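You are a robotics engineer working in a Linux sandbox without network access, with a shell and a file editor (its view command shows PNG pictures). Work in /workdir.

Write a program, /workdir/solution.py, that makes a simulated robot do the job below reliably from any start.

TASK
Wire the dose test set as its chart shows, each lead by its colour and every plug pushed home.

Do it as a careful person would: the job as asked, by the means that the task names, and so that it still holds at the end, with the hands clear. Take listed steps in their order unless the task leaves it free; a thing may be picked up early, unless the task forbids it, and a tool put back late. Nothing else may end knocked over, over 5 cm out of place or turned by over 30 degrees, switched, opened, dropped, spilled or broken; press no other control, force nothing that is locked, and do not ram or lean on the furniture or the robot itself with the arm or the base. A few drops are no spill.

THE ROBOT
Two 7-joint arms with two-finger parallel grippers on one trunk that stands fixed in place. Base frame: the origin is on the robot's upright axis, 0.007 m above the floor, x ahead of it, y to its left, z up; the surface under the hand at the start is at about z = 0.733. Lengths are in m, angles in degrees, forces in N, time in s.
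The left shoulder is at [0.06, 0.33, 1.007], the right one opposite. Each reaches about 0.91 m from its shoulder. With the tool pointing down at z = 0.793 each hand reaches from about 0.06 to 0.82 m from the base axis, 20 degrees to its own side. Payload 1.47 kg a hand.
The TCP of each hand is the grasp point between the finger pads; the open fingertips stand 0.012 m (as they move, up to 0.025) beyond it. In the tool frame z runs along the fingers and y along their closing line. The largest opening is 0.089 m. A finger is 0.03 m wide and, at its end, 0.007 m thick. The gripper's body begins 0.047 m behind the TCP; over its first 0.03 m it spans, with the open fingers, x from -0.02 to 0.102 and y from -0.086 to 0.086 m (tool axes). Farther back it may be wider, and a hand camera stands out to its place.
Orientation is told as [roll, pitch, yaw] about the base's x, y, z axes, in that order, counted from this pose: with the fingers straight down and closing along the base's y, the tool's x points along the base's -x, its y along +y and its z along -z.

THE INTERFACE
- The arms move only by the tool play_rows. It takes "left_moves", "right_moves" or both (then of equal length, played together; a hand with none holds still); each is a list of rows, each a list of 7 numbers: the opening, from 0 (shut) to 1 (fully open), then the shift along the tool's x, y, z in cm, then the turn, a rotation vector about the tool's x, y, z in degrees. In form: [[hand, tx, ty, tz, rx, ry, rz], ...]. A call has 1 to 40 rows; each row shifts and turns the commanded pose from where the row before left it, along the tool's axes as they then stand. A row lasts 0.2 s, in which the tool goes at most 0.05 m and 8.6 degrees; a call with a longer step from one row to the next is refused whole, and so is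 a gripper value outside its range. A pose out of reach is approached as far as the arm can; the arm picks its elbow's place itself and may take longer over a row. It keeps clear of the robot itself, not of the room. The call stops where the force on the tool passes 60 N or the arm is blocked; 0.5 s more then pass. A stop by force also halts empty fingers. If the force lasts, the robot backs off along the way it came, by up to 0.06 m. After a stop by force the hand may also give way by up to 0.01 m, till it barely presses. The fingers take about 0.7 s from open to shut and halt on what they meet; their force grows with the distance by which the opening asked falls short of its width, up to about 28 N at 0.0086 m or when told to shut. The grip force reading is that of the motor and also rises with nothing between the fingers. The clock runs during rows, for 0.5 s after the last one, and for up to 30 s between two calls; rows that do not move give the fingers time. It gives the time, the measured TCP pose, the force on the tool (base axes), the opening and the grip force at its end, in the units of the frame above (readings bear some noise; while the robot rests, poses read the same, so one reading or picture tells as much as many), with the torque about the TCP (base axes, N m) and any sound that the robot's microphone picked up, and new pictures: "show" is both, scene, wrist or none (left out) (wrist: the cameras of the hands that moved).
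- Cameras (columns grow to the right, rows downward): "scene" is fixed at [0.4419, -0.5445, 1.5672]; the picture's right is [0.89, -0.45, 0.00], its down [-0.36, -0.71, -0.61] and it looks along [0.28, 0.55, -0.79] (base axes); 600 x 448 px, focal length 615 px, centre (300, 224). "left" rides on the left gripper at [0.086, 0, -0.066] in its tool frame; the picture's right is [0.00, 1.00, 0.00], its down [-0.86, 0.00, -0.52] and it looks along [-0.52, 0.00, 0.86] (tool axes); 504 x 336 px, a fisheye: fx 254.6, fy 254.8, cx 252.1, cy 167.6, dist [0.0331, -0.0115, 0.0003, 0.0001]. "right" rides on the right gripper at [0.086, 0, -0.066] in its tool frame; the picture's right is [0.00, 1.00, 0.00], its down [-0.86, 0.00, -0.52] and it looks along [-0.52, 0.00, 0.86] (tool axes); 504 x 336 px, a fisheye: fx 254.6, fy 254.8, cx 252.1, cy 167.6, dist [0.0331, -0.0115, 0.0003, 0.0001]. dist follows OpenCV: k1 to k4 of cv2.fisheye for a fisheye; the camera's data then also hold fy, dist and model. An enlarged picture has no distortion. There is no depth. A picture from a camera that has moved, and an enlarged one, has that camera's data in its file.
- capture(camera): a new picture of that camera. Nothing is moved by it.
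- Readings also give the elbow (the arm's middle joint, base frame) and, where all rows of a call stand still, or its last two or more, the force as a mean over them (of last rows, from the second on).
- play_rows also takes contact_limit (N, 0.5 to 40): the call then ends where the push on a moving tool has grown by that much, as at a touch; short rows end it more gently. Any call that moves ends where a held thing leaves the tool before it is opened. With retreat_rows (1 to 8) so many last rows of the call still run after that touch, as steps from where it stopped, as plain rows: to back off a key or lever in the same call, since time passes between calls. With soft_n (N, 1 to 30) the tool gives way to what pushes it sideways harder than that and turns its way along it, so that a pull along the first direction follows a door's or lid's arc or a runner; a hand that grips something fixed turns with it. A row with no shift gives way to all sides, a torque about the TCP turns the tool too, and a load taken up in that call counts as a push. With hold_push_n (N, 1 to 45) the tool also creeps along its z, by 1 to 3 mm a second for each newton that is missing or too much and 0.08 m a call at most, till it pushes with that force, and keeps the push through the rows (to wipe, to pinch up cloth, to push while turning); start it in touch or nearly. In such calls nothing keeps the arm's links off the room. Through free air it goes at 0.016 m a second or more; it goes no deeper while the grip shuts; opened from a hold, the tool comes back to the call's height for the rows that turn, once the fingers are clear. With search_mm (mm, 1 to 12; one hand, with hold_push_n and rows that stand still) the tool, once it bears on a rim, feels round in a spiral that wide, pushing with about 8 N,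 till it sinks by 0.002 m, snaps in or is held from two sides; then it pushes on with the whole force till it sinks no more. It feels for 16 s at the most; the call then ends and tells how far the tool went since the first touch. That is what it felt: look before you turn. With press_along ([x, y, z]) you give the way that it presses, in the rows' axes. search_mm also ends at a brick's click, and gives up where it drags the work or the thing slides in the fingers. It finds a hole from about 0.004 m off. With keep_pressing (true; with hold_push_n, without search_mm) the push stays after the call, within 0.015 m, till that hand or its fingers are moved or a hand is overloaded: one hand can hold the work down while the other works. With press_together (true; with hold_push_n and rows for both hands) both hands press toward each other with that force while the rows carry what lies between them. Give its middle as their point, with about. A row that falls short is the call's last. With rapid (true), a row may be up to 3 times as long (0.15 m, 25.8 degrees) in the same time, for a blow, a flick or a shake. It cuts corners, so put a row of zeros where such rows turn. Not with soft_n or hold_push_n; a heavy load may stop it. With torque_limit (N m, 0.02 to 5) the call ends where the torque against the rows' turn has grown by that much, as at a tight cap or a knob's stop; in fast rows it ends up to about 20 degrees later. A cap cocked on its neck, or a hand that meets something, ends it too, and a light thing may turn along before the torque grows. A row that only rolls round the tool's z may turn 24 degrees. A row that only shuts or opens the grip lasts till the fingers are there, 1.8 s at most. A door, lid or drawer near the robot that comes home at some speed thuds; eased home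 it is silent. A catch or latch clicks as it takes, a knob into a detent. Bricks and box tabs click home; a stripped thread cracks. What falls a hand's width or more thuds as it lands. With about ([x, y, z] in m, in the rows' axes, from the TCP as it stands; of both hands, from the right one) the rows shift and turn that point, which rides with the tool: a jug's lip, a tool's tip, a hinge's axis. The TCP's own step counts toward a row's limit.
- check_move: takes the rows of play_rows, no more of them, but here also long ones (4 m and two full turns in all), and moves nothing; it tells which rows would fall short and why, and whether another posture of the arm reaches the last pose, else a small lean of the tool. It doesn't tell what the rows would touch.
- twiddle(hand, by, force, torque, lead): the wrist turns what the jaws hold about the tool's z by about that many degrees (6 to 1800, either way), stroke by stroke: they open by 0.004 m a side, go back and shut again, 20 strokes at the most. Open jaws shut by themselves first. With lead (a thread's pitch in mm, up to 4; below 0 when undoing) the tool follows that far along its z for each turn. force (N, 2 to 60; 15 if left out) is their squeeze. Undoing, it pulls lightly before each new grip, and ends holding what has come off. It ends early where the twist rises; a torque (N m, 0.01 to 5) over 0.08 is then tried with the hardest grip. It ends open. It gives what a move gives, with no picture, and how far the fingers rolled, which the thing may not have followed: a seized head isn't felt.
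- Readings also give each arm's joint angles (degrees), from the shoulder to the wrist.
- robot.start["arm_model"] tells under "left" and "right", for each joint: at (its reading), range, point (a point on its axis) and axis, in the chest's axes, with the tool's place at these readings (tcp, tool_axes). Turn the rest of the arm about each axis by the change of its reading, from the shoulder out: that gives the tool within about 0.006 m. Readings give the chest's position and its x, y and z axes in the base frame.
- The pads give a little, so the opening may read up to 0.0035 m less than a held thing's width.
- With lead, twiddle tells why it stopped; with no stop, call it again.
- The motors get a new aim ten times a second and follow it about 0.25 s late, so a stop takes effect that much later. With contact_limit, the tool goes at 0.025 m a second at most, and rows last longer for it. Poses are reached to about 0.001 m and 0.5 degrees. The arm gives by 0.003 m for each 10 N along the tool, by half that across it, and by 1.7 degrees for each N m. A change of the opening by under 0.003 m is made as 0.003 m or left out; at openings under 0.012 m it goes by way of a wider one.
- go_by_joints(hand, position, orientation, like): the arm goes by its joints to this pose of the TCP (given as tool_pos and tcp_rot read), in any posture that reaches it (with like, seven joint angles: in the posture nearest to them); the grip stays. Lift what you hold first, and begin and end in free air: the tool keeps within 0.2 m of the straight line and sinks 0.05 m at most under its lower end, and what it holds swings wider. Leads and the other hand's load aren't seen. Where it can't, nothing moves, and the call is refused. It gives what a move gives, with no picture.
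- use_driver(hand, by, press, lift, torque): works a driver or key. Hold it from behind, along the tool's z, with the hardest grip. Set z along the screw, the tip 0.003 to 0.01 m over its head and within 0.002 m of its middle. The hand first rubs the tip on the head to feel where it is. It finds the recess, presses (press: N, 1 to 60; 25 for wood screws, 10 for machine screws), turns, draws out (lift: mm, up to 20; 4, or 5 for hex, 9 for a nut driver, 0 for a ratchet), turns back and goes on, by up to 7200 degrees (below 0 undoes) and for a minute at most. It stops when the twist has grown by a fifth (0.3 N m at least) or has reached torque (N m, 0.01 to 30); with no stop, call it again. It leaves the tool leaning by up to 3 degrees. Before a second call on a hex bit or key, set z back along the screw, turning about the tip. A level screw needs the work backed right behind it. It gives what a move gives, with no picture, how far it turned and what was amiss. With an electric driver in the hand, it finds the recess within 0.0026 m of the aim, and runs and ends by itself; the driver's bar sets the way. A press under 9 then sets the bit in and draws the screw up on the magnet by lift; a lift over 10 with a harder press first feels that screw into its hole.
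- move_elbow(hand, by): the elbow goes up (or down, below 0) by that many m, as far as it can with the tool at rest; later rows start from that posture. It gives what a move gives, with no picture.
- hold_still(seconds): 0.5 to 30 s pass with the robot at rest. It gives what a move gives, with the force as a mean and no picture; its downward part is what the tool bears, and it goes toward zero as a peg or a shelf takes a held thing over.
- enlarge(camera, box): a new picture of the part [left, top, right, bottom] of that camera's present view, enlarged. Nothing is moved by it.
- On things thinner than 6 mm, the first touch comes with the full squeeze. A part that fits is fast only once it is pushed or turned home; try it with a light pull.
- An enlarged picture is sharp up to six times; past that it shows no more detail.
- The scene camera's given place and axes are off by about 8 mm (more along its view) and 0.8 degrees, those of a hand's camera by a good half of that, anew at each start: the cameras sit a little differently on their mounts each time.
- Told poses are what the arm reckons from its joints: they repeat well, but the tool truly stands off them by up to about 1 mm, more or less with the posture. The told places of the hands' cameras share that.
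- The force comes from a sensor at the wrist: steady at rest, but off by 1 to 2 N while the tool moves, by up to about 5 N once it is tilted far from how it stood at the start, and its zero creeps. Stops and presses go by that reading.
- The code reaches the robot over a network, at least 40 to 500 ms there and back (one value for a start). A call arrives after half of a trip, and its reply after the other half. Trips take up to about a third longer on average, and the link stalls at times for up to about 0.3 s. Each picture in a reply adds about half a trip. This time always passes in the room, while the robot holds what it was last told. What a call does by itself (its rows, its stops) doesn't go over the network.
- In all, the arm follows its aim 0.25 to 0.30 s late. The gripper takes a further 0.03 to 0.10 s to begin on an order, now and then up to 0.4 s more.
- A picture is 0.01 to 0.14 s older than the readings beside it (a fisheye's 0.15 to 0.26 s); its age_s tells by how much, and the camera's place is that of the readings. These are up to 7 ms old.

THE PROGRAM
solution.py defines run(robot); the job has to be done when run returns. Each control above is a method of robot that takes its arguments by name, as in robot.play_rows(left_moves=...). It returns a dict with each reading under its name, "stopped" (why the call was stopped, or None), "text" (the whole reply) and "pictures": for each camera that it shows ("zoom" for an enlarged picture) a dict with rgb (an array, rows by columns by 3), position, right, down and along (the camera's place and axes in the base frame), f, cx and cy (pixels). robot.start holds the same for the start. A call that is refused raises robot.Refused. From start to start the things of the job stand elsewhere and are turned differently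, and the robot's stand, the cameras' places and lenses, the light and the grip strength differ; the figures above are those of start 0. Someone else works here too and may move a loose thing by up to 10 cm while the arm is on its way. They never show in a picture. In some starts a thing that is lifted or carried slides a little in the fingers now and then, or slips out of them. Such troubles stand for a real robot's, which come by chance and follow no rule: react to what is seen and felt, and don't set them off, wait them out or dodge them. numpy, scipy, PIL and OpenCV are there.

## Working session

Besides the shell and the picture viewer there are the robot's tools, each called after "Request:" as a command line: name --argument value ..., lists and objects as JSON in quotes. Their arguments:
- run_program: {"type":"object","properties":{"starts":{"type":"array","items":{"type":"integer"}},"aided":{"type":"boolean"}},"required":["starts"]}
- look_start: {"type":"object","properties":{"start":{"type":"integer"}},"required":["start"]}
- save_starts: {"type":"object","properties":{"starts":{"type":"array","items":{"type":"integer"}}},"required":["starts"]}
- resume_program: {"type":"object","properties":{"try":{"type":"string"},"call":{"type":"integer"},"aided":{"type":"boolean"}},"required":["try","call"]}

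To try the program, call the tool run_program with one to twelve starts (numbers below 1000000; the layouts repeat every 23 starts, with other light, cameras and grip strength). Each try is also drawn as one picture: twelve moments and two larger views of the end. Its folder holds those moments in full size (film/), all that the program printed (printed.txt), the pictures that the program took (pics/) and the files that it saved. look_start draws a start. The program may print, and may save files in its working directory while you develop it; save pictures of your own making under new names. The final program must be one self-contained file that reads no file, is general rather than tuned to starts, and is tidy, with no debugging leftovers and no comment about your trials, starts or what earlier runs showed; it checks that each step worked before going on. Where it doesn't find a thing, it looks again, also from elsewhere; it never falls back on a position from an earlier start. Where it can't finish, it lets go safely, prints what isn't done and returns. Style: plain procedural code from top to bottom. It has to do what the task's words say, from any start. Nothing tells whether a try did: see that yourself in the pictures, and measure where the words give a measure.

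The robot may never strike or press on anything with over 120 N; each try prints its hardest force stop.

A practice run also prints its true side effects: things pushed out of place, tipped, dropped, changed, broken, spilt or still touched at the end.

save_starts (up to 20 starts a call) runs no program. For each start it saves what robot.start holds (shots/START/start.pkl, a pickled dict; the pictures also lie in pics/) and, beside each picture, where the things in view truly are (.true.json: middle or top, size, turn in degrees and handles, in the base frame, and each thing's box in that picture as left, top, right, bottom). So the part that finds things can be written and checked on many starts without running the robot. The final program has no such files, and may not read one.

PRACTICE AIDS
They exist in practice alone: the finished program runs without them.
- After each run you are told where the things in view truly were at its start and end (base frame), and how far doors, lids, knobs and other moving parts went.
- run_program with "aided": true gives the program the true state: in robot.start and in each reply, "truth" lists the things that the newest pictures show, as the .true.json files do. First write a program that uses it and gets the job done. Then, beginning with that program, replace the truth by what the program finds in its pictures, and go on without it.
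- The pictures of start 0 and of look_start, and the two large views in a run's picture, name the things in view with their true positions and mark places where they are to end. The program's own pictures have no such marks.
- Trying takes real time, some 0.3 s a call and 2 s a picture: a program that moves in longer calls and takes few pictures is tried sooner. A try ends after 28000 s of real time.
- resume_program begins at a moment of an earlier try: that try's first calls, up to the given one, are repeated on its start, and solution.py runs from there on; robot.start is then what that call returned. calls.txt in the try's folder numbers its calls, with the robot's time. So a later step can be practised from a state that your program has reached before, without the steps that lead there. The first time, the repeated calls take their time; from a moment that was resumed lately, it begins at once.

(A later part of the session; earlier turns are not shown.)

View /workdir/view/show.png

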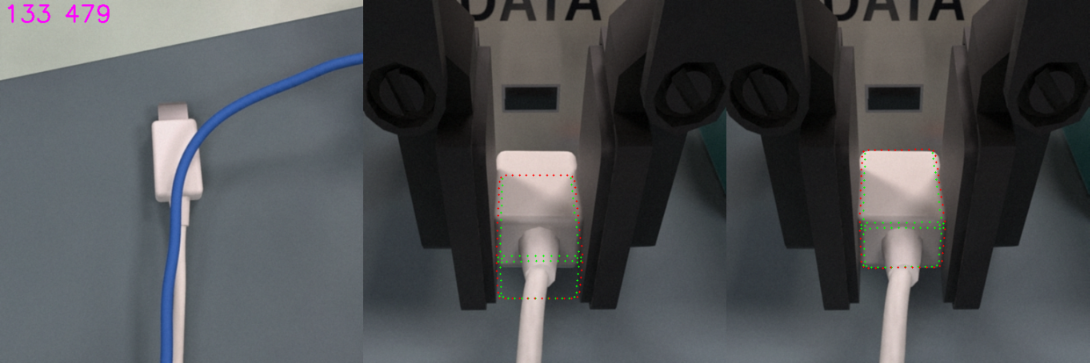

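```bash
cd /workdir && cp -r src dev/src_024 && wc -l src/*.py && cat src/00_head.py src/10_move.py
```

```text
  176 src/00_head.py
  158 src/10_move.py
   62 src/20_find.py
  226 src/30_cal.py
   96 src/40_map.py
  319 src/50_grasp.py
   88 src/55_held.py
  264 src/60_plug.py
  167 src/90_main.py
 1556 total
"""Wire the dose test set: four leads, eight plugs, each pushed home in its socket.

The set is found in the pictures, and each hand's camera is calibrated on its sockets.
Then, plug by plug: look over the mat, take a plug that the fingers can get at, see how
it sits in the fingers, line it up with its socket and push until it snaps in.

Poses are 4 x 4 matrices; lengths are in m and angles in degrees.
Set frame: origin on the mat below the middle of the box fronts, x into the boxes, z up.
Plug frame: origin in the middle of the body, x along the pin.
"""
from contextlib import suppress

import cv2
import numpy as np
from scipy import ndimage
from scipy.optimize import least_squares
from scipy.spatial import ConvexHull
from scipy.spatial.transform import Rotation

HANDS = {"left": 1, "right": -1}
OTHER = {"left": "right", "right": "left"}

# The wiring of the chart: each socket, its lead's colour and its place along the row.
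# Sizes of the set and its plugs are nominal; their common scale is measured.
SOCKETS = {
    "ion chamber OUT": ("blue", 0.235),
    "printer DATA": ("white", 0.1391),
    "electrometer POWER": ("red", 0.05474),
    "electrometer kV": ("yellow", 0.01824),
    "electrometer DOSE": ("blue", -0.01824),
    "electrometer PRINT": ("white", -0.05474),
    "kV sensor OUT": ("yellow", -0.1391),
    "battery OUT": ("red", -0.235),
}
ORDER = ["electrometer DOSE", "electrometer POWER", "electrometer PRINT", "electrometer kV",
         "ion chamber OUT", "battery OUT", "printer DATA", "kV sensor OUT"]
SOCKET_HEIGHT, LABEL_HEIGHT = 0.0398, 0.061
HOLE = {"blue": (0.0034,), "red": (0.003,), "yellow": (0.002,), "white": (0.0062, 0.0026)}
PIN = {"blue": 0.0287, "red": 0.0082, "yellow": 0.0127, "white": 0.0082}
COLOURS = list(PIN)
TINT = {"blue": (-2.4, 0, 2.4), "red": (1.0, -1.4, 0.4), "yellow": (0, 1.3, -1.3), "white": (0, 0.7, 0.8)}
HALF_LENGTH, SLEEVE_LENGTH, CORD_RADIUS, SKIN = 0.015, 0.009, 0.002, 0.0004
HALF_WIDTH = {"blue": 0.0067, "red": 0.0067, "yellow": 0.0067, "white": 0.0086}
HALF_HEIGHT = {"blue": 0.0067, "red": 0.0067, "yellow": 0.0067, "white": 0.0058}

# Boxes: middle along the row, half width, rough colour of the front and of the top.
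BOXES = [
    (0.235, 0.034, (150, 150, 160), (205, 205, 215)),
    (0.139, 0.034, (155, 150, 145), (210, 205, 200)),
    (0.0, 0.075, (25, 80, 78), (60, 130, 125)),
    (-0.139, 0.034, (140, 80, 25), (170, 115, 55)),
    (-0.235, 0.034, (40, 40, 45), (85, 80, 70)),
]
BOX_DEPTH, BOX_HEIGHT = 0.08, 0.073
MAT_NEAR, MAT_HALF, MAT_THICKNESS = -0.235, 0.278, 0.008
MAT_COLOUR, TABLE_COLOUR = (88, 102, 110), (185, 200, 190)
ROUGH_MAT_Z = 0.747

PLUG_RATING, EDGE_RATING = 0.55, 0.62
MAP_PITCH, LYING_HEIGHT = 0.001, 0.007
MAP_AXES = np.arange(-0.32, 0.006, MAP_PITCH), np.arange(-0.36, 0.36, MAP_PITCH)

SHOULDER, WRIST_REACH, WRIST_BEHIND, WRIST_OFFSET = (0.06, 0.33, 1.007), 0.64, 0.247, 0.076
FULL_OPENING, FINGER_REACH, FINGER_HALF, FINGER_THICKNESS = 0.089, 0.025, 0.015, 0.007
OPEN_TIP, SHUT_TIP = (0.0141, 0.0499, 0.012), (0, 0, FINGER_REACH)
CARRY_HEIGHT, HOVER_HEIGHT, CLEAR_HEIGHT, SURVEY_HEIGHT, SURVEY_BACK = 0.075, 0.14, 0.21, 0.315, 0.174
PUSHES, ROCK_AFTER = (8, 13, 18, 23, 28, 33, 38, 44), (23, 33)
HOLD, MOST_GIVE = np.array([15.0, 0, 36]), 0.032
BLOCKED, HOME_GAP = 2.5, 0.0025
# The hand's outline from a fingertip backward: half size in x, y beyond the pad, z (tool axes).
HAND_OUTLINE = [(0.015, 0, 0.025), (0.015, 0.007, 0.025), (0.015, 0.012, 0.016), (0.015, 0.018, -0.012),
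                (0.008, 0.034, -0.028), (0.008, 0.051, -0.044), (0.02, 0.045, -0.047), (0.02, 0.053, -0.07),
                (0.04, 0.045, -0.1)]
TOOL_DOWN = np.diag([-1.0, 1.0, -1.0, 1.0])


# ---------------------------------------------------------------- geometry

def pose(position=(0, 0, 0), yaw=0.0, pitch=0.0, roll=0.0):
    matrix = np.eye(4)
    matrix[:3, :3] = Rotation.from_euler("xyz", [roll, pitch, yaw], degrees=True).as_matrix()
    matrix[:3, 3] = position
    return matrix


def tool_pose(position, yaw=0.0, lean=0.0, roll=0.0):
    """A hand that faces along yaw, its fingers leaning forward from straight down."""
    return pose(position, yaw, -lean, roll) @ TOOL_DOWN


def inverse(matrix):
    return np.linalg.inv(matrix)


def apply(matrix, points):
    return np.asarray(points, float) @ matrix[:3, :3].T + matrix[:3, 3]


def apply_each(matrices, points):
    return points @ matrices[:, :3, :3].transpose(0, 2, 1) + matrices[:, None, :3, 3]


def shifted(matrix, by):
    return pose(by) @ matrix


def angles(matrix):
    """Yaw, pitch and roll of a pose."""
    return Rotation.from_matrix(matrix[:3, :3]).as_euler("xyz", degrees=True)[::-1]


def wrap(angle, period=360.0):
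    return (angle + period / 2) % period - period / 2


def lattice(*axes):
    return np.stack(np.meshgrid(*axes, indexing="ij"), -1).astype(float)


def best_pose(rate, centre, steps, counts):
    """The best rated pose, and its rating, on a lattice of shifts and turns in the centre's axes."""
    moves = lattice(*[step * np.arange(-n, n + 1) for step, n in zip(steps, counts)]).reshape(-1, 6)
    poses = np.tile(np.eye(4), (len(moves), 1, 1))
    poses[:, :3, 3] = moves[:, :3]
    poses[:, :3, :3] = Rotation.from_rotvec(moves[:, 3:], degrees=True).as_matrix()
    poses = centre @ poses
    ratings = np.concatenate([rate(poses[first:first + 2000]) for first in range(0, len(poses), 2000)])
    return poses[ratings.argmax()], ratings.max()


# ---------------------------------------------------------------- pictures

def as_view(picture):
    """A picture with its camera's told pose in the base frame."""
    camera = np.eye(4)
    axes = np.column_stack([picture["right"], picture["down"], picture["along"]])
    camera[:3, :3] = Rotation.from_matrix(axes).as_matrix()
    camera[:3, 3] = picture["position"]
    return dict(picture, told=camera, camera=camera)


def project(view, points):
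    local = apply(inverse(view["camera"]), points)
    flat = local[..., :2] / np.maximum(local[..., 2:], 1e-3)
    if view.get("model") == "fisheye":
        radius = np.maximum(np.linalg.norm(flat, axis=-1, keepdims=True), 1e-9)
        angle = np.arctan(radius)
        bend = 1 + sum(k * angle ** (2 * i + 2) for i, k in enumerate(view["dist"]))
        flat = flat * angle * bend / radius
    return flat * view["f"] + [view["cx"], view["cy"]]


def in_picture(view, pixels, margin=0):
    height, width = view["rgb"].shape[:2]
    return np.all((pixels >= margin) & (pixels <= np.array([width, height]) - 1 - margin), -1)


def sample(image, pixels):
    """The image's values at a two-dimensional array of pixel places."""
    return cv2.remap(np.asarray(image, np.float32), pixels.astype(np.float32), None,
                     cv2.INTER_LINEAR, borderMode=cv2.BORDER_REPLICATE)


def band(outside, inner, outer, pitch):
    """Weights that average over the places whose distance outside a shape lies in a range."""
    mask = np.clip(0.5 + (outer - outside) / pitch, 0, 1) - np.clip(0.5 + (inner - outside) / pitch, 0, 1)
    return (mask / mask.sum()).astype(np.float32)


def peak(values):
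    """Row and column of the highest value, to a fraction; None if that is on the border."""
    row, column = np.unravel_index(values.argmax(), values.shape)
    if not (0 < row < values.shape[0] - 1 and 0 < column < values.shape[1] - 1):
        return None
    lines = values[row - 1:row + 2, column], values[row, column - 1:column + 2]
    return np.array([row, column]) + [(a - c) / (2 * (a + c - 2 * b) - 1e-12) for a, b, c in lines]


# ---------------------------------------------------------------- moving and looking

def hand_pose(job, hand):
    roll, pitch, yaw = job["now"][hand + "_tcp_rot"]
    return pose(job["now"][hand + "_tool_pos"], yaw, pitch, roll) @ TOOL_DOWN


def hand_force(job, hand):
    """The force on a hand, in the set's axes."""
    return job["now"][hand + "_contact_force"] @ job["set"][:3, :3]


def hand_opening(job, hand):
    return job["now"][hand + "_opening"]


def heading(hand, tool):
    """Which way a hand faces, counted the way round that its wrist can turn."""
    middle = 135 * HANDS[hand]
    return middle + wrap(np.degrees(np.arctan2(-tool[1, 0], -tool[0, 0])) - middle)


def nearer_hand(along):
    return "left" if along > 0 else "right"


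def shoulder(hand):
    return np.multiply(SHOULDER, [1, HANDS[hand], 1])


def stretch(hand, tool):
    """The share of its reach that an arm needs for a pose; over 1 if it can't take the pose."""
    if not -25 < HANDS[hand] * heading(hand, tool) < 290:
        return np.inf
    x, y, z = apply(inverse(tool), shoulder(hand))
    return np.hypot(np.hypot(x, y) - WRIST_OFFSET, z + WRIST_BEHIND) / WRIST_REACH


def rows_between(start, goal, grip, step):
    shift = goal[:3, 3] - start[:3, 3]
    turn = Rotation.from_matrix(start[:3, :3].T @ goal[:3, :3]).as_rotvec(degrees=True)
    count = int(np.ceil(max(np.linalg.norm(shift) / step, np.linalg.norm(turn) / 8.0, 1)))
    axes, rows = start[:3, :3], []
    for _ in range(count):
        rows.append([grip, *(100 * shift @ axes / count).tolist(), *(turn / count).tolist()])
        axes = axes @ Rotation.from_rotvec(turn / count, degrees=True).as_matrix()
    return rows


def rows_along(job, hand, path, step):
    poses = [job["aim"][hand]]
    for goal in path:
        turn = heading(hand, goal) - heading(hand, poses[-1])
        if abs(turn) > 120:
            halfway = pose(yaw=turn / 2) @ poses[-1]
            halfway[:3, 3] = (poses[-1] + goal)[:3, 3] / 2
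            poses.append(halfway)
        poses.append(goal)
    return [row for a, b in zip(poses, poses[1:]) for row in rows_between(a, b, job["grip"][hand], step)]


def still_rows(job, hand, count):
    return [[job["grip"][hand]] + [0.0] * 6] * count


def play(job, **arguments):
    job["now"], job["at_rest"] = job["robot"].play_rows(**arguments), False
    job["snapped"] |= "snap" in str(job["now"].get("heard"))
    return not job["now"]["stopped"]


def move_hands(job, paths, step=0.04, **options):
    """Move each hand through its list of poses; False if the move was stopped or fell short."""
    rows = {hand: rows_along(job, hand, path, step) for hand, path in paths.items()}
    length = max(len(own) for own in rows.values()) + 1
    rows = {hand + "_moves": own + still_rows(job, hand, length - len(own)) for hand, own in rows.items()}
    arrived = all(play(job, **{key: own[first:first + 40] for key, own in rows.items()}, **options)
                  for first in range(0, length, 40))
    for hand, path in paths.items():
        reached = hand_pose(job, hand)
        miss = inverse(reached) @ path[-1]
        if arrived and np.linalg.norm(miss[:3, 3]) > 0.005: dbg("SHORT", hand, miss[:3, 3] * 1000, angles(miss))  # dbg
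        arrived &= np.linalg.norm(miss[:3, 3]) < 0.012 and np.abs(angles(miss)).max() < 3
        # The commanded pose isn't told: it lies between the one asked for and the measured one.
        share = 0.6 if arrived else 0.0
        job["aim"][hand] = reached @ pose(share * miss[:3, 3], *share * angles(miss))
    return arrived


def move(job, hand, *path, **options):
    """Move a hand through poses that are given in the set frame."""
    return move_hands(job, {hand: [job["set"] @ goal for goal in path]}, **options)


def feel(job, hand, goal, **options):
    """Move slowly and stop at a touch. A first stop may be the sensor's noise, so it is tried again."""
    return any(move(job, hand, goal, contact_limit=6, **options) for _ in range(2))


def aim_in_set(job, hand, by=(0, 0, 0)):
    return shifted(inverse(job["set"]) @ job["aim"][hand], by)


def tool_in_set(job, hand):
    return inverse(job["set"]) @ hand_pose(job, hand)


def settle(job, hand, point, goal):
    """Bring a point that rides with the tool onto its goal (set frame), by the measured pose."""
    for _ in range(2):
        miss = goal - apply(tool_in_set(job, hand), point)
        if np.linalg.norm(miss) > 0.0007:
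            move(job, hand, aim_in_set(job, hand, np.clip(0.85 * miss, -0.005, 0.005)))


def set_opening(job, hand, opening, wait=True):
    job["grip"][hand] = float(min(opening / FULL_OPENING, 1.0))
    if wait:
        play(job, **{hand + "_moves": still_rows(job, hand, 3)})


def look(job, hand, points):
    """An enlarged picture of points of the set frame, with its camera's calibrated pose."""
    if not job["at_rest"]:
        job["now"], job["at_rest"] = job["robot"].hold_still(seconds=0.5), True
    tool = hand_pose(job, hand)
    lens = dict(job["lens"][hand], camera=tool @ job["mount"][hand] @ job["skew"][hand])
    height, width = lens["rgb"].shape[:2]
    pixels = project(lens, apply(job["set"], np.reshape(points, (-1, 3))))
    middle = (pixels.min(0) + pixels.max(0)) / 2
    half = int(np.clip(np.ptp(pixels, axis=0).max() / 2, 42, height / 2))
    column, row = np.clip(middle, half, [width - half, height - half]).astype(int).tolist()
    reply = job["robot"].enlarge(camera=hand, box=[column - half, row - half, column + half, row + half])
    view = as_view(reply["pictures"]["zoom"])
    return dict(view, camera=view["told"] @ job["skew"][hand], hand=hand, mount=inverse(tool) @ view["told"])


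def rest_pose(job, hand):
    side = HANDS[hand]
    return tool_pose([0.36, side * max(0.4, side * job["set"][1, 3] + 0.42), 1.06], 30 * side)


def mend_posture(job, hand):
    """Give an arm that has wound its joints toward their stops the posture of the start again."""
    robot = job["robot"]
    with suppress(robot.Refused):
        job["now"] = robot.go_by_joints(hand=hand, position=[0.36, 0.27 * HANDS[hand], 1.08],
                                        orientation=[0, 0, 0], like=job["posture"][hand])
        job["aim"][hand], job["at_rest"] = hand_pose(job, hand), False
    dbg("MENDED", hand, job["now"][hand + "_joint angles"][:3])


def travel(job, hand, goal):
    """Take a hand to a pose high over the set, and the other one out of its way."""
    paths = {hand: [job["set"] @ goal], OTHER[hand]: [rest_pose(job, OTHER[hand])]}
    return move_hands(job, paths) or move(job, hand, goal)
```

```bash
cd /workdir && cat src/60_plug.py
```

```text
# ---------------------------------------------------------------- holding the set

def touch_mat(job, hand, spot, tilts):
    """Set the shut fingers down on the mat, tilted away from the other hand; False if they don't get down."""
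    side = HANDS[hand]
    tools = [tool_pose(spot, 40 * side, 0, -tilt * side) @ pose(np.negative(SHUT_TIP)) for tilt in tilts]
    tool = min(tools, key=lambda tool: max(stretch(hand, job["set"] @ tool), 0.88))
    set_opening(job, hand, 0, wait=False)
    above = shifted(tool, [0, 0.015 * side, 0.075])
    if move(job, hand, shifted(above, [0, 0.035 * side, 0.06]), above):
        if feel(job, hand, shifted(tool, [0, 0.003 * side, 0.018])):
            feel(job, hand, shifted(tool, [0, 0, -0.004]), step=0.0016)
    job["foot"] = apply(tool_in_set(job, hand), SHUT_TIP)
    dbg("brace", spot[:2] * 1000, angles(tool @ TOOL_DOWN)[2], job["foot"][2] * 1000)
    if job["foot"][2] > 0.009:
        lift_off_mat(job, hand)
    return job["foot"] is not None


def lift_off_mat(job, hand):
    strain_arm(job, hand, -hand_force(job, hand))
    job["aim"][hand], job["foot"] = hand_pose(job, hand), None
    move(job, hand, aim_in_set(job, hand, [0, 0, 0.012]))
    feel(job, hand, aim_in_set(job, hand, [0, 0.03 * HANDS[hand], 0.05]))
    rise_clear(job, hand)


def give(job, hand, force):
    """How far an arm yields to a force on its fingertips (set axes): mostly it swings about its shoulder."""
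    arm = apply(tool_in_set(job, hand), SHUT_TIP) - apply(inverse(job["set"]), shoulder(hand))
    return 0.00015 * force + 0.0018 * np.cross(arm, np.cross(force, arm))


def strain_arm(job, hand, more):
    """Strain an arm whose fingers rest on the mat, so that about this much more force acts on them."""
    tool = tool_in_set(job, hand)
    goal = shifted(tool, -give(job, hand, more))
    play(job, **{hand + "_moves": rows_between(tool, goal, 0, 0.008) + still_rows(job, hand, 1)})


def bear_force(job, hand, force):
    """Bring the force on fingers that rest on the mat to this one (set axes), in careful
    steps, for a folded arm can be several times stiffer than a stretched one."""
    stiffness = 1.0
    for most in [5] + 8 * [14]:
        before = hand_force(job, hand)
        missing = force - before
        if np.linalg.norm(missing) < 5 and abs(missing[2]) < 3:
            return
        more = missing * min(0.8, most / np.linalg.norm(missing)) / stiffness
        strain_arm(job, hand, more)
        stiffness = max(stiffness, (np.linalg.norm(hand_force(job, hand) - before) - 2) / np.linalg.norm(more))
        dbg("held", hand_force(job, hand), stiffness)


def push_along(job, hand, way, force, rows, **options):
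    """Play rows while pushing with a force along a way (set axes)."""
    way = (job["set"][:3, :3] @ way @ hand_pose(job, hand)[:3, :3]).tolist()
    play(job, **{hand + "_moves": rows}, hold_push_n=float(force), press_along=way, **options)


def follow_foot(job, hand):
    """Shift the set frame by as much as the fingers that hold it have gone along with it."""
    if job["foot"] is not None:
        job["set"] = job["set"] @ pose((apply(tool_in_set(job, hand), SHUT_TIP) - job["foot"]) * [1, 1, 0])


def hold_set_down(job, hand, name):
    """Press the free hand's fingers on the mat, near the line of a socket, and pull them back a
    little, so that a push at that socket doesn't shift the set."""
    side, along = HANDS[hand], SOCKETS[name][1]
    view = look(job, hand, lattice([-0.29, -0.11], [along + 0.03 * side, along + 0.22 * side], [0]))
    update_map(job, view, [-0.2, along + 0.125 * side], 0.09)
    spots = [free_spot(job, [-0.21, along, 0], 0.008, (-0.214, -0.17), along + side * np.array(span))
             for span in ((0.06, 0.13), (0.13, 0.19))]
    if any(touch_mat(job, hand, spot, (20, 29, 38)) for spot in spots):
        force = HOLD * min(MOST_GIVE / np.linalg.norm(give(job, hand, HOLD)), 1)
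        bear_force(job, hand, force)
        push_along(job, hand, [0, 0, -1], force[2], still_rows(job, hand, 2), keep_pressing=True)
        dbg("held", hand_force(job, hand), (apply(tool_in_set(job, hand), SHUT_TIP) - job["foot"])[:2] * 1000)
        follow_foot(job, hand)


def release_set(job, hand):
    if job["foot"] is not None:
        lift_off_mat(job, hand)


def touch_free_place(job, hand, along, tilts):
    spot = free_spot(job, [-0.2, along, 0], 0.01, (-0.214, -0.08), (along - 0.1, along + 0.1))
    return travel(job, hand, tool_pose(spot + [0, 0, CLEAR_HEIGHT])) and touch_mat(job, hand, spot, tilts)


def feel_mat_height(job):
    """Touch the bare mat with either hand, and bring the calibration into line with its height."""
    heights = []
    for hand, side in HANDS.items():
        if touch_free_place(job, hand, 0.13 * side, (0,)):
            push_along(job, hand, [0, 0, -1], 4, still_rows(job, hand, 3))
            heights.append(apply(hand_pose(job, hand), SHUT_TIP)[2])
            lift_off_mat(job, hand)
    dbg("felt", (np.array(heights) - job["set"][2, 3]) * 1000)
    if heights:
        job["felt"] = [min(np.mean(heights), min(heights) + 0.0007)]
        fit_set_and_cameras(job)


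def slide_set_back(job):
    """Draw the set back to its place, with fingers pressed on its mat."""
    hand, way = nearer_hand(job["set"][1, 3]), set_drift(job)
    dbg("plug", "back", way * 1000)
    if touch_free_place(job, hand, 0, (0, 20)):
        bear_force(job, hand, [0, 0, 20] - 7 * way / np.linalg.norm(way))
        tool = tool_in_set(job, hand)
        push_along(job, hand, [0, 0, -1], 20, rows_between(tool, shifted(tool, way), 0, 0.002)[:40])
        dbg("SLID_BACK", hand_force(job, hand), (apply(tool_in_set(job, hand), SHUT_TIP) - job["foot"])[:2] * 1000)
        follow_foot(job, hand)
        lift_off_mat(job, hand)


def set_drift(job):
    """The way from where the set stands to where it belongs (set axes)."""
    return (inverse(job["set"]) @ job["place"])[:3, 3] * [1, 1, 0]


# ---------------------------------------------------------------- plugging in

def look_from_side(job, hand, name):
    """Look over the mat with the free hand, beside the one that works at a socket."""
    return look_over(job, {hand: SOCKETS[name][1] + 0.18 * HANDS[hand]})


def press(job, hand, force, **options):
    """Push toward the boxes with a force; gives how far the plug's face should then be from them."""
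    push_along(job, hand, [1, 0, 0], force, still_rows(job, hand, 6), **options)
    job["aim"][hand] = hand_pose(job, hand)
    follow_foot(job, OTHER[hand])
    say(job, hand, "search" if "search_mm" in options else "push %d" % force)  # dbg
    return (job["seat"] - tool_in_set(job, hand) @ job["held"])[0, 3]


def rock_plug(job, hand):
    """Roll and tip the plug a little about its face under a light push, to free a cocked pin."""
    face = apply(job["held"], [HALF_LENGTH, 0, 0]).tolist()
    turns = [1.5 * way * axis for axis in job["held"][:3, :2].T for way in (1, 1, -1, -1, -1, -1, 1, 1)]
    rows = [[job["grip"][hand], 0, 0, 0, *turn.tolist()] for turn in turns]
    push_along(job, hand, [1, 0, 0], 13, rows, about=face, soft_n=2)
    say(job, hand, "rock")  # dbg


def push_home(job, hand, name):
    """Push ever harder till the plug snaps in, and once more, or till the fingers slide on.
    False if the pin seems only to bear on the socket's rim."""
    pin = PIN[SOCKETS[name][0]] * job["scale"]
    for force in PUSHES[:3] if job["foot"] is None else PUSHES:
        gap = press(job, hand, force, soft_n=2)
        if job["snapped"] and gap > -0.003:
            press(job, hand, force + 1, soft_n=2)
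        if job["snapped"] or gap < -0.008 or (force > 20 and gap > pin - 0.002):
            break
        if force in ROCK_AFTER:
            rock_plug(job, hand)
    press(job, hand, 1, soft_n=2)
    return job["snapped"] or gap < pin - 0.0035


def socket_in_space(job, view, name):
    """Where a socket is. One that shows too high or low is mostly farther or nearer: its height is known."""
    found = find_socket(job, view, name, 0.007)
    if found is None:
        return None
    sight = found - (inverse(job["set"]) @ view["camera"])[:3, 3]
    return found + 0.75 * sight * (socket_point(job, name) - found)[2] / sight[2]


def line_up(job, hand, name):
    """See how the held plug sits and bring its pin right before the socket; False if that can't be done."""
    colour, seat = SOCKETS[name][0], seat_pose(job, name)
    pin = PIN[colour] * job["scale"]
    waiting, tip = shifted(seat, [-pin - 0.013, 0, -0.01]), [HALF_LENGTH + pin, 0, 0]
    for attempt in range(3):
        feel(job, hand, waiting @ inverse(job["held"]))
        if not holds(job, hand, colour):
            return False
        if attempt == 0 and job["foot"] is None:
            hold_set_down(job, OTHER[hand], name)
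            feel(job, hand, waiting @ inverse(job["held"]))
        view = look(job, hand, [apply(waiting, [-0.03, 0, -0.008]), socket_point(job, name, LABEL_HEIGHT)])
        tool = inverse(job["set"]) @ view["told"] @ inverse(job["mount"][hand])
        plug, rating = fit_held_plug(job, view, colour, tool @ job["held"])
        socket = socket_in_space(job, view, name)
        dbg("inhand", rating, (plug - tool @ job["held"])[:3, 3] * 1000, angles(plug)[1], None if socket is None else (socket - socket_point(job, name))[:2] * 1000, view=view, held=job["held"], name=name, job=job)
        if rating > EDGE_RATING:
            job["held"] = inverse(tool) @ plug
        at_socket = seat @ inverse(job["held"])
        fingers = apply(at_socket, hand_points(hand_opening(job, hand)))
        if hits_set(dict(job, entered=()), fingers - [0.002, 0, 0]) or at_socket[0, 2] > np.sin(np.radians(37)):
            dbg("SLID")
            return False
        if socket is not None:
            job["seat"] = shifted(seat, socket - socket_point(job, name))
            before = shifted(job["seat"], [-pin - 0.004, 0, 0])
            arrived = feel(job, hand, before @ inverse(job["held"]), step=0.005)
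            settle(job, hand, apply(job["held"], tip), apply(before, tip))
            return arrived
        waiting = shifted(waiting, [-0.008, 0, 0])
    return False


def plug_in(job, hand, name):
    """Put the held plug into its socket and push it home; False if the pin doesn't go in."""
    pin, entered = PIN[SOCKETS[name][0]] * job["scale"], False
    feel(job, hand, shifted(seat_pose(job, name), [-pin - 0.016, 0, CARRY_HEIGHT]) @ inverse(job["held"]))
    for attempt in range(3):
        if not line_up(job, hand, name):
            break
        say(job, hand, "aligned")  # dbg
        move(job, hand, aim_in_set(job, hand, [pin + 0.002, 0, 0]), step=0.002, contact_limit=5)
        if attempt > 0 and press(job, hand, 8, soft_n=2) > pin - 0.003:
            press(job, hand, 8, search_mm=3)
        # A plug that doesn't come away with a light pull is in its socket, too.
        entered = push_home(job, hand, name) or not feel(job, hand, aim_in_set(job, hand, [-0.012, 0, 0]))
        if entered:
            break
    release_set(job, OTHER[hand])
    return entered


def grip_in_reach(job, hand, plug, grips):
    """The first of some grips (plug frame) with which a hand can work at a plug that is in its socket."""
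    return min(grips, key=lambda grip: max(stretch(hand, job["set"] @ shifted(plug @ grip, [0.025, 0, 0])), 0.96))


def push_from_behind(job, hand, name):
    """Push on the back of a plug that is only part of the way in, with the fingers round its sleeve."""
    job["seat"] = seat_pose(job, name)
    plug, back = shifted(job["seat"], [-job["entered"][name], 0, 0]), [-HALF_LENGTH * job["scale"], 0, 0]
    edge = pose([FINGER_HALF, 0, 0.012 - FINGER_REACH])
    grip = grip_in_reach(job, hand, plug, [tool_pose(back, 0, lean) @ edge for lean in (0, 8, 16, 24)])
    job["held"] = inverse(grip)
    if lower_fingers(job, {"hand": hand, "tool": shifted(plug @ grip, [-0.006, 0, 0]), "opening": 0.02}):
        set_opening(job, hand, 0.008)
        if look_from_side(job, OTHER[hand], name):
            hold_set_down(job, OTHER[hand], name)
            push_home(job, hand, name)
            release_set(job, OTHER[hand])
        feel(job, hand, aim_in_set(job, hand, [-0.003, 0, 0]))
        set_opening(job, hand, 0.02)
    let_go(job, hand)


def pull_out(job, hand, name):
    """Draw a plug that won't go home out of its socket, if it comes lightly, and lay it down for a fresh try."""
    colour, plug = SOCKETS[name][0], shifted(seat_pose(job, name), [-job["entered"][name], 0, 0])
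    opening = 2 * (HALF_WIDTH[colour] + 0.0035)
    grips = [shifted(grip_pose(lean, 0, opening, -LYING_HEIGHT), [-0.006, 0, 0]) for lean in (8, 16, 24)]
    take(job, {"hand": hand, "tool": plug @ grip_in_reach(job, hand, plug, grips), "opening": opening}, plug)
    if grips_something(job, hand) and feel(job, hand, aim_in_set(job, hand, [-PIN[colour], 0, 0]), step=0.002):
        feel(job, hand, aim_in_set(job, hand, [-0.04, 0, 0]))
        dbg("PULLED", angles(tool_in_set(job, hand) @ job["held"]), hand_force(job, hand))
        lay_down(job, hand, parking_spot(job, name))
    let_go(job, hand)
```

```bash
cd /workdir && cat src/90_main.py; cat dev/debug_tail.py; cat dev/mk.sh
```

```text
# ---------------------------------------------------------------- the job

def check_sockets(job, names):
    """Look whether plugs are in these sockets, and note how far each stands off its panel."""
    for name in list(names):
        job["entered"][name] = plug_gap(job, nearer_hand(SOCKETS[name][1]), name)
        if job["entered"][name] is None:
            del job["entered"][name]
            job["snaps"].discard(name)


def is_home(job, name):
    return job["entered"].get(name, np.inf) < (HOME_GAP if name in job["snaps"] else 0.0003)


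def loose_plugs(job):
    """The plugs that lie about, by the socket that each is to go into."""
    plugs = {}
    for colour in COLOURS:
        names = [name for name in SOCKETS if SOCKETS[name][0] == colour and name not in job["entered"]]
        found = sorted(find_plugs(job, colour, len(names)) if names else [], key=lambda plug: -plug[1, 3])
        if len(found) < len(names) and found and found[0][1, 3] < 0:
            names.reverse()
        plugs.update(zip(names, found))
    return plugs


def plugs_covered(job, name):
    """How many other loose plugs the cord would hang over, once this socket is filled."""
    ends = [SOCKETS[end][1] for end in [*job["entered"], name] if SOCKETS[end][0] == SOCKETS[name][0]]
    return sum(min(ends) - 0.06 < plug[1, 3] < max(ends) + 0.06 and plug[0, 3] > np.ptp(ends) / 2 - 0.275
               for other, plug in job["loose"].items() if other != name)


def next_socket(job):
    """The socket to work on: in order, unless its plug is hemmed in or its cord would cover other plugs."""
    def rank(name):
        if name in job["entered"]:
            return 0
        if name not in job["loose"]:
            return 100 + job["tries"][name]
        cost = min(plan_plug(job, name, job["loose"][name])["cost"], 1 if SOCKETS[name][0] == "blue" else 4)
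        return cost + 0.5 * ORDER.index(name) + 1.5 * plugs_covered(job, name) + 0.4 * job["tries"][name]

    names = [name for name in ORDER if not is_home(job, name)
             and (job["pushes"][name] < 5 if name in job["entered"] else job["tries"][name] < 11)]
    return min(names, key=rank, default=None)


def fetch_stray(job, colour):
    """Draw a lead whose plug doesn't show toward the middle of the mat, by its outermost part."""
    layer = job["map"][:np.searchsorted(MAP_AXES[0], -0.06), :, COLOURS.index(colour)]
    cord = [map_point(*place) for place in np.argwhere(cv2.blur(layer, (3, 3)) > 0.8)]
    dbg("plug", "stray", colour)
    if cord:
        end = pose(max(cord, key=lambda point: np.hypot(2 * (point[0] + 0.1), point[1])))
        look_closely(job, nearer_hand(end[1, 3]), end)
        draw_clear(job, colour, end, by_cord=True)


def wire_one(job, name):
    """Take a plug and put it into its socket; where that can't be done yet, lay it out better."""
    colour, rough = SOCKETS[name][0], job["loose"][name]
    look_closely(job, plan_plug(job, name, rough).get("hand", nearer_hand(rough[1, 3])), rough)
    fits = {other: fit_lying_plug(job, SOCKETS[other][0], plug[:3, 3]) for other, plug in job["loose"].items()}
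    job["loose"] = {other: plug for other, (plug, _) in fits.items()}
    plug, rating = fits[name]
    plan = plan_plug(job, name, plug)
    dbg("plug", name, rating, plug[:2, 3] * 1000, angles(plug)[0], plan["cost"], plan.get("hand"), plan.get("info"), plug=plug, name=name, job=job)
    if rating < PLUG_RATING:
        job["mistaken"][colour].append(rough)
        return
    if plan["cost"] == np.inf or job["tries"][name] in (3, 6, 9):
        draw_clear(job, colour, plug, by_cord=job["tries"][name] in (4, 6, 8))
        return
    hand = plan["hand"]
    spot = parking_spot(job, name)
    take(job, plan, shifted(plug, [0, 0, HALF_HEIGHT[colour] - LYING_HEIGHT]))
    if colour == "white" and spans(job, hand, HALF_HEIGHT[colour]):
        turn_flat(job, hand)
    if not (holds(job, hand, colour) and plan["serves"]):
        lay_down(job, hand, spot)
    elif not carry(job, hand, seat_pose(job, name)):
        lay_down(job, hand, plug)
    elif look_from_side(job, OTHER[hand], name) and plug_in(job, hand, name):
        job["entered"][name] = np.inf
    else:
        move_hands(job, {OTHER[hand]: [rest_pose(job, OTHER[hand])]})
        lay_down(job, hand, spot)
    let_go(job, hand)


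def survey(job):
    """Look over the whole mat with both hands; False if the set is lost."""
    places = {hand: 0.15 * side for hand, side in HANDS.items()}
    arrived = hover(job, places, SURVEY_BACK)
    for hand in HANDS:
        if not arrived or abs(job["now"][hand + "_joint angles"][2]) > 125:
            move_hands(job, {OTHER[hand]: [rest_pose(job, OTHER[hand])]})
            mend_posture(job, hand)
    return look_over(job, places)


def wire_set(job):
    """Look, then work on one socket, until all plugs are home or nothing more can be tried."""
    slides = 0
    while survey(job):
        check_sockets(job, job["entered"])
        job["loose"] = loose_plugs(job)
        check_sockets(job, SOCKETS.keys() - job["entered"].keys() - job["loose"].keys())
        if np.linalg.norm(set_drift(job)) > 0.018 and slides < 4:
            slides += 1
            slide_set_back(job)
            continue
        name = next_socket(job)
        if name is None or sum(job["tries"].values()) > 30:
            return
        job["snapped"] = False
        job["pushes" if name in job["entered"] else "tries"][name] += 1
        if name in job["entered"]:
            dbg("plug", "finish", name)
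            stuck = job["pushes"][name] % 2 == 0 and job["entered"][name] > HOME_GAP
            (pull_out if stuck else push_from_behind)(job, nearer_hand(SOCKETS[name][1]), name)
        elif name in job["loose"]:
            wire_one(job, name)
        else:
            fetch_stray(job, SOCKETS[name][0])
        if job["snapped"] and name in job["entered"]:
            job["snaps"].add(name)
        dbg("seated", job["snapped"], name in job["entered"])


def give_up(job):
    """Let go of the set, put down what is held and take the hands away."""
    for hand in sorted(HANDS, key=lambda hand: hand_opening(job, hand)):
        release_set(job, hand)
        if grips_something(job, hand):
            feel(job, hand, aim_in_set(job, hand, [0, 0, 0.003 - apply(tool_in_set(job, hand), SHUT_TIP)[2]]))
        let_go(job, hand)


def run(robot):
    job = {"robot": robot, "now": robot.start, "at_rest": True, "set": pose([0, 0, ROUGH_MAT_Z]), "scale": 1.0,
           "foot": None, "snapped": False, "snags": [],
           "entered": {}, "snaps": set(), "loose": {}, "mistaken": {colour: [] for colour in COLOURS},
           "tries": dict.fromkeys(SOCKETS, 0), "pushes": dict.fromkeys(SOCKETS, 0),
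           "map": np.zeros((len(MAP_AXES[0]), len(MAP_AXES[1]), len(COLOURS)), np.float32)}
    job["aim"] = {hand: hand_pose(job, hand) for hand in HANDS}
    job["posture"] = {hand: robot.start[hand + "_joint angles"] for hand in HANDS}
    job["grip"] = {hand: 1.0 for hand in HANDS}
    job["lens"] = {hand: as_view(robot.start["pictures"][hand]) for hand in HANDS}
    job["mount"] = {hand: inverse(job["aim"][hand]) @ job["lens"][hand]["told"] for hand in HANDS}
    job["skew"] = {hand: np.eye(4) for hand in HANDS}
    try:
        if any(locate_set(job) and calibrate(job) and survey(job) for _ in range(3)):
            feel_mat_height(job)
            wire_set(job)
        else:
            print("The dose test set was not found.")
    except robot.Refused as refusal:
        print("The robot refused a call:", refusal)
        with suppress(robot.Refused):
            give_up(job)
    missing = [name for name in SOCKETS if not is_home(job, name)]
    print("Not done, no plug is home in: " + ", ".join(missing) if missing else "All eight plugs are home.")


# ---- development wrapper
import pickle as _pickle, time as _time, traceback as _tb
_run = run
class _Spy:
    def __init__(self, robot):
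        self._r = robot; self.start = robot.start; self.Refused = robot.Refused; self.log = [("start", {}, _slim(robot.start))]
    def __getattr__(self, name):
        def call(**kw):
            r = getattr(self._r, name)(**kw)
            self.log.append((name, kw, _slim(r)))
            return r
        return call
def _slim(r):
    return {k: v for k, v in r.items() if k != "pictures"}
def run(robot):
    global SPY
    SPY = spy = _Spy(robot); t = _time.time(); c = _time.process_time()
    np.set_printoptions(precision=1, suppress=True, linewidth=200)
    try:
        _run(spy)
    except Exception:
        TXT.append(_tb.format_exc()); raise
    finally:
        _pickle.dump((spy.log, DBG), open("log.pkl", "wb"))
        open("debug.txt", "w").write("\n".join(TXT) + "\nreal %.0f cpu %.0f\n" % (_time.time() - t, _time.process_time() - c))
DBG, TXT = [], []
def dbg_info(*a):
    return " ".join("%.3g" % x for x in a)
def dbg(*a, **data):
    n = len(SPY.log) - 1
    TXT.append("[%d] " % n + " ".join(str(round(float(x), 3)) if isinstance(x, (float, np.floating)) else str(x) for x in a))
    if data:
        DBG.append((n, a[0], _pickle.loads(_pickle.dumps({k: ({q: w for q, w in v.items() if q not in ("robot", "lens", "now", "map", "sockets", "tips")} if k == "job" else v) for k, v in data.items()}))))
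def say(job, hand, what):
    P = tool_in_set(job, hand) @ job["held"]
    dbg(what, (P - job["seat"])[:3, 3] * 1000, angles(P), hand_force(job, hand), job["now"].get("heard"), (job["now"]["stopped"] or "")[28:70], held=job["held"])
cd /workdir
cat src/*.py > dev/lib.py; printf '\n\ndef dbg(*a,**k):\n    if VERB[0]: print("   dbg",*a)\nVERB=[False]\ndef dbg_info(*a):\n    return " ".join("%%.3g" %% x for x in a)\n' >> dev/lib.py
cat src/*.py dev/debug_tail.py > solution.py
python3 -m pyflakes solution.py 2>/dev/null; python3 -m py_compile solution.py
```

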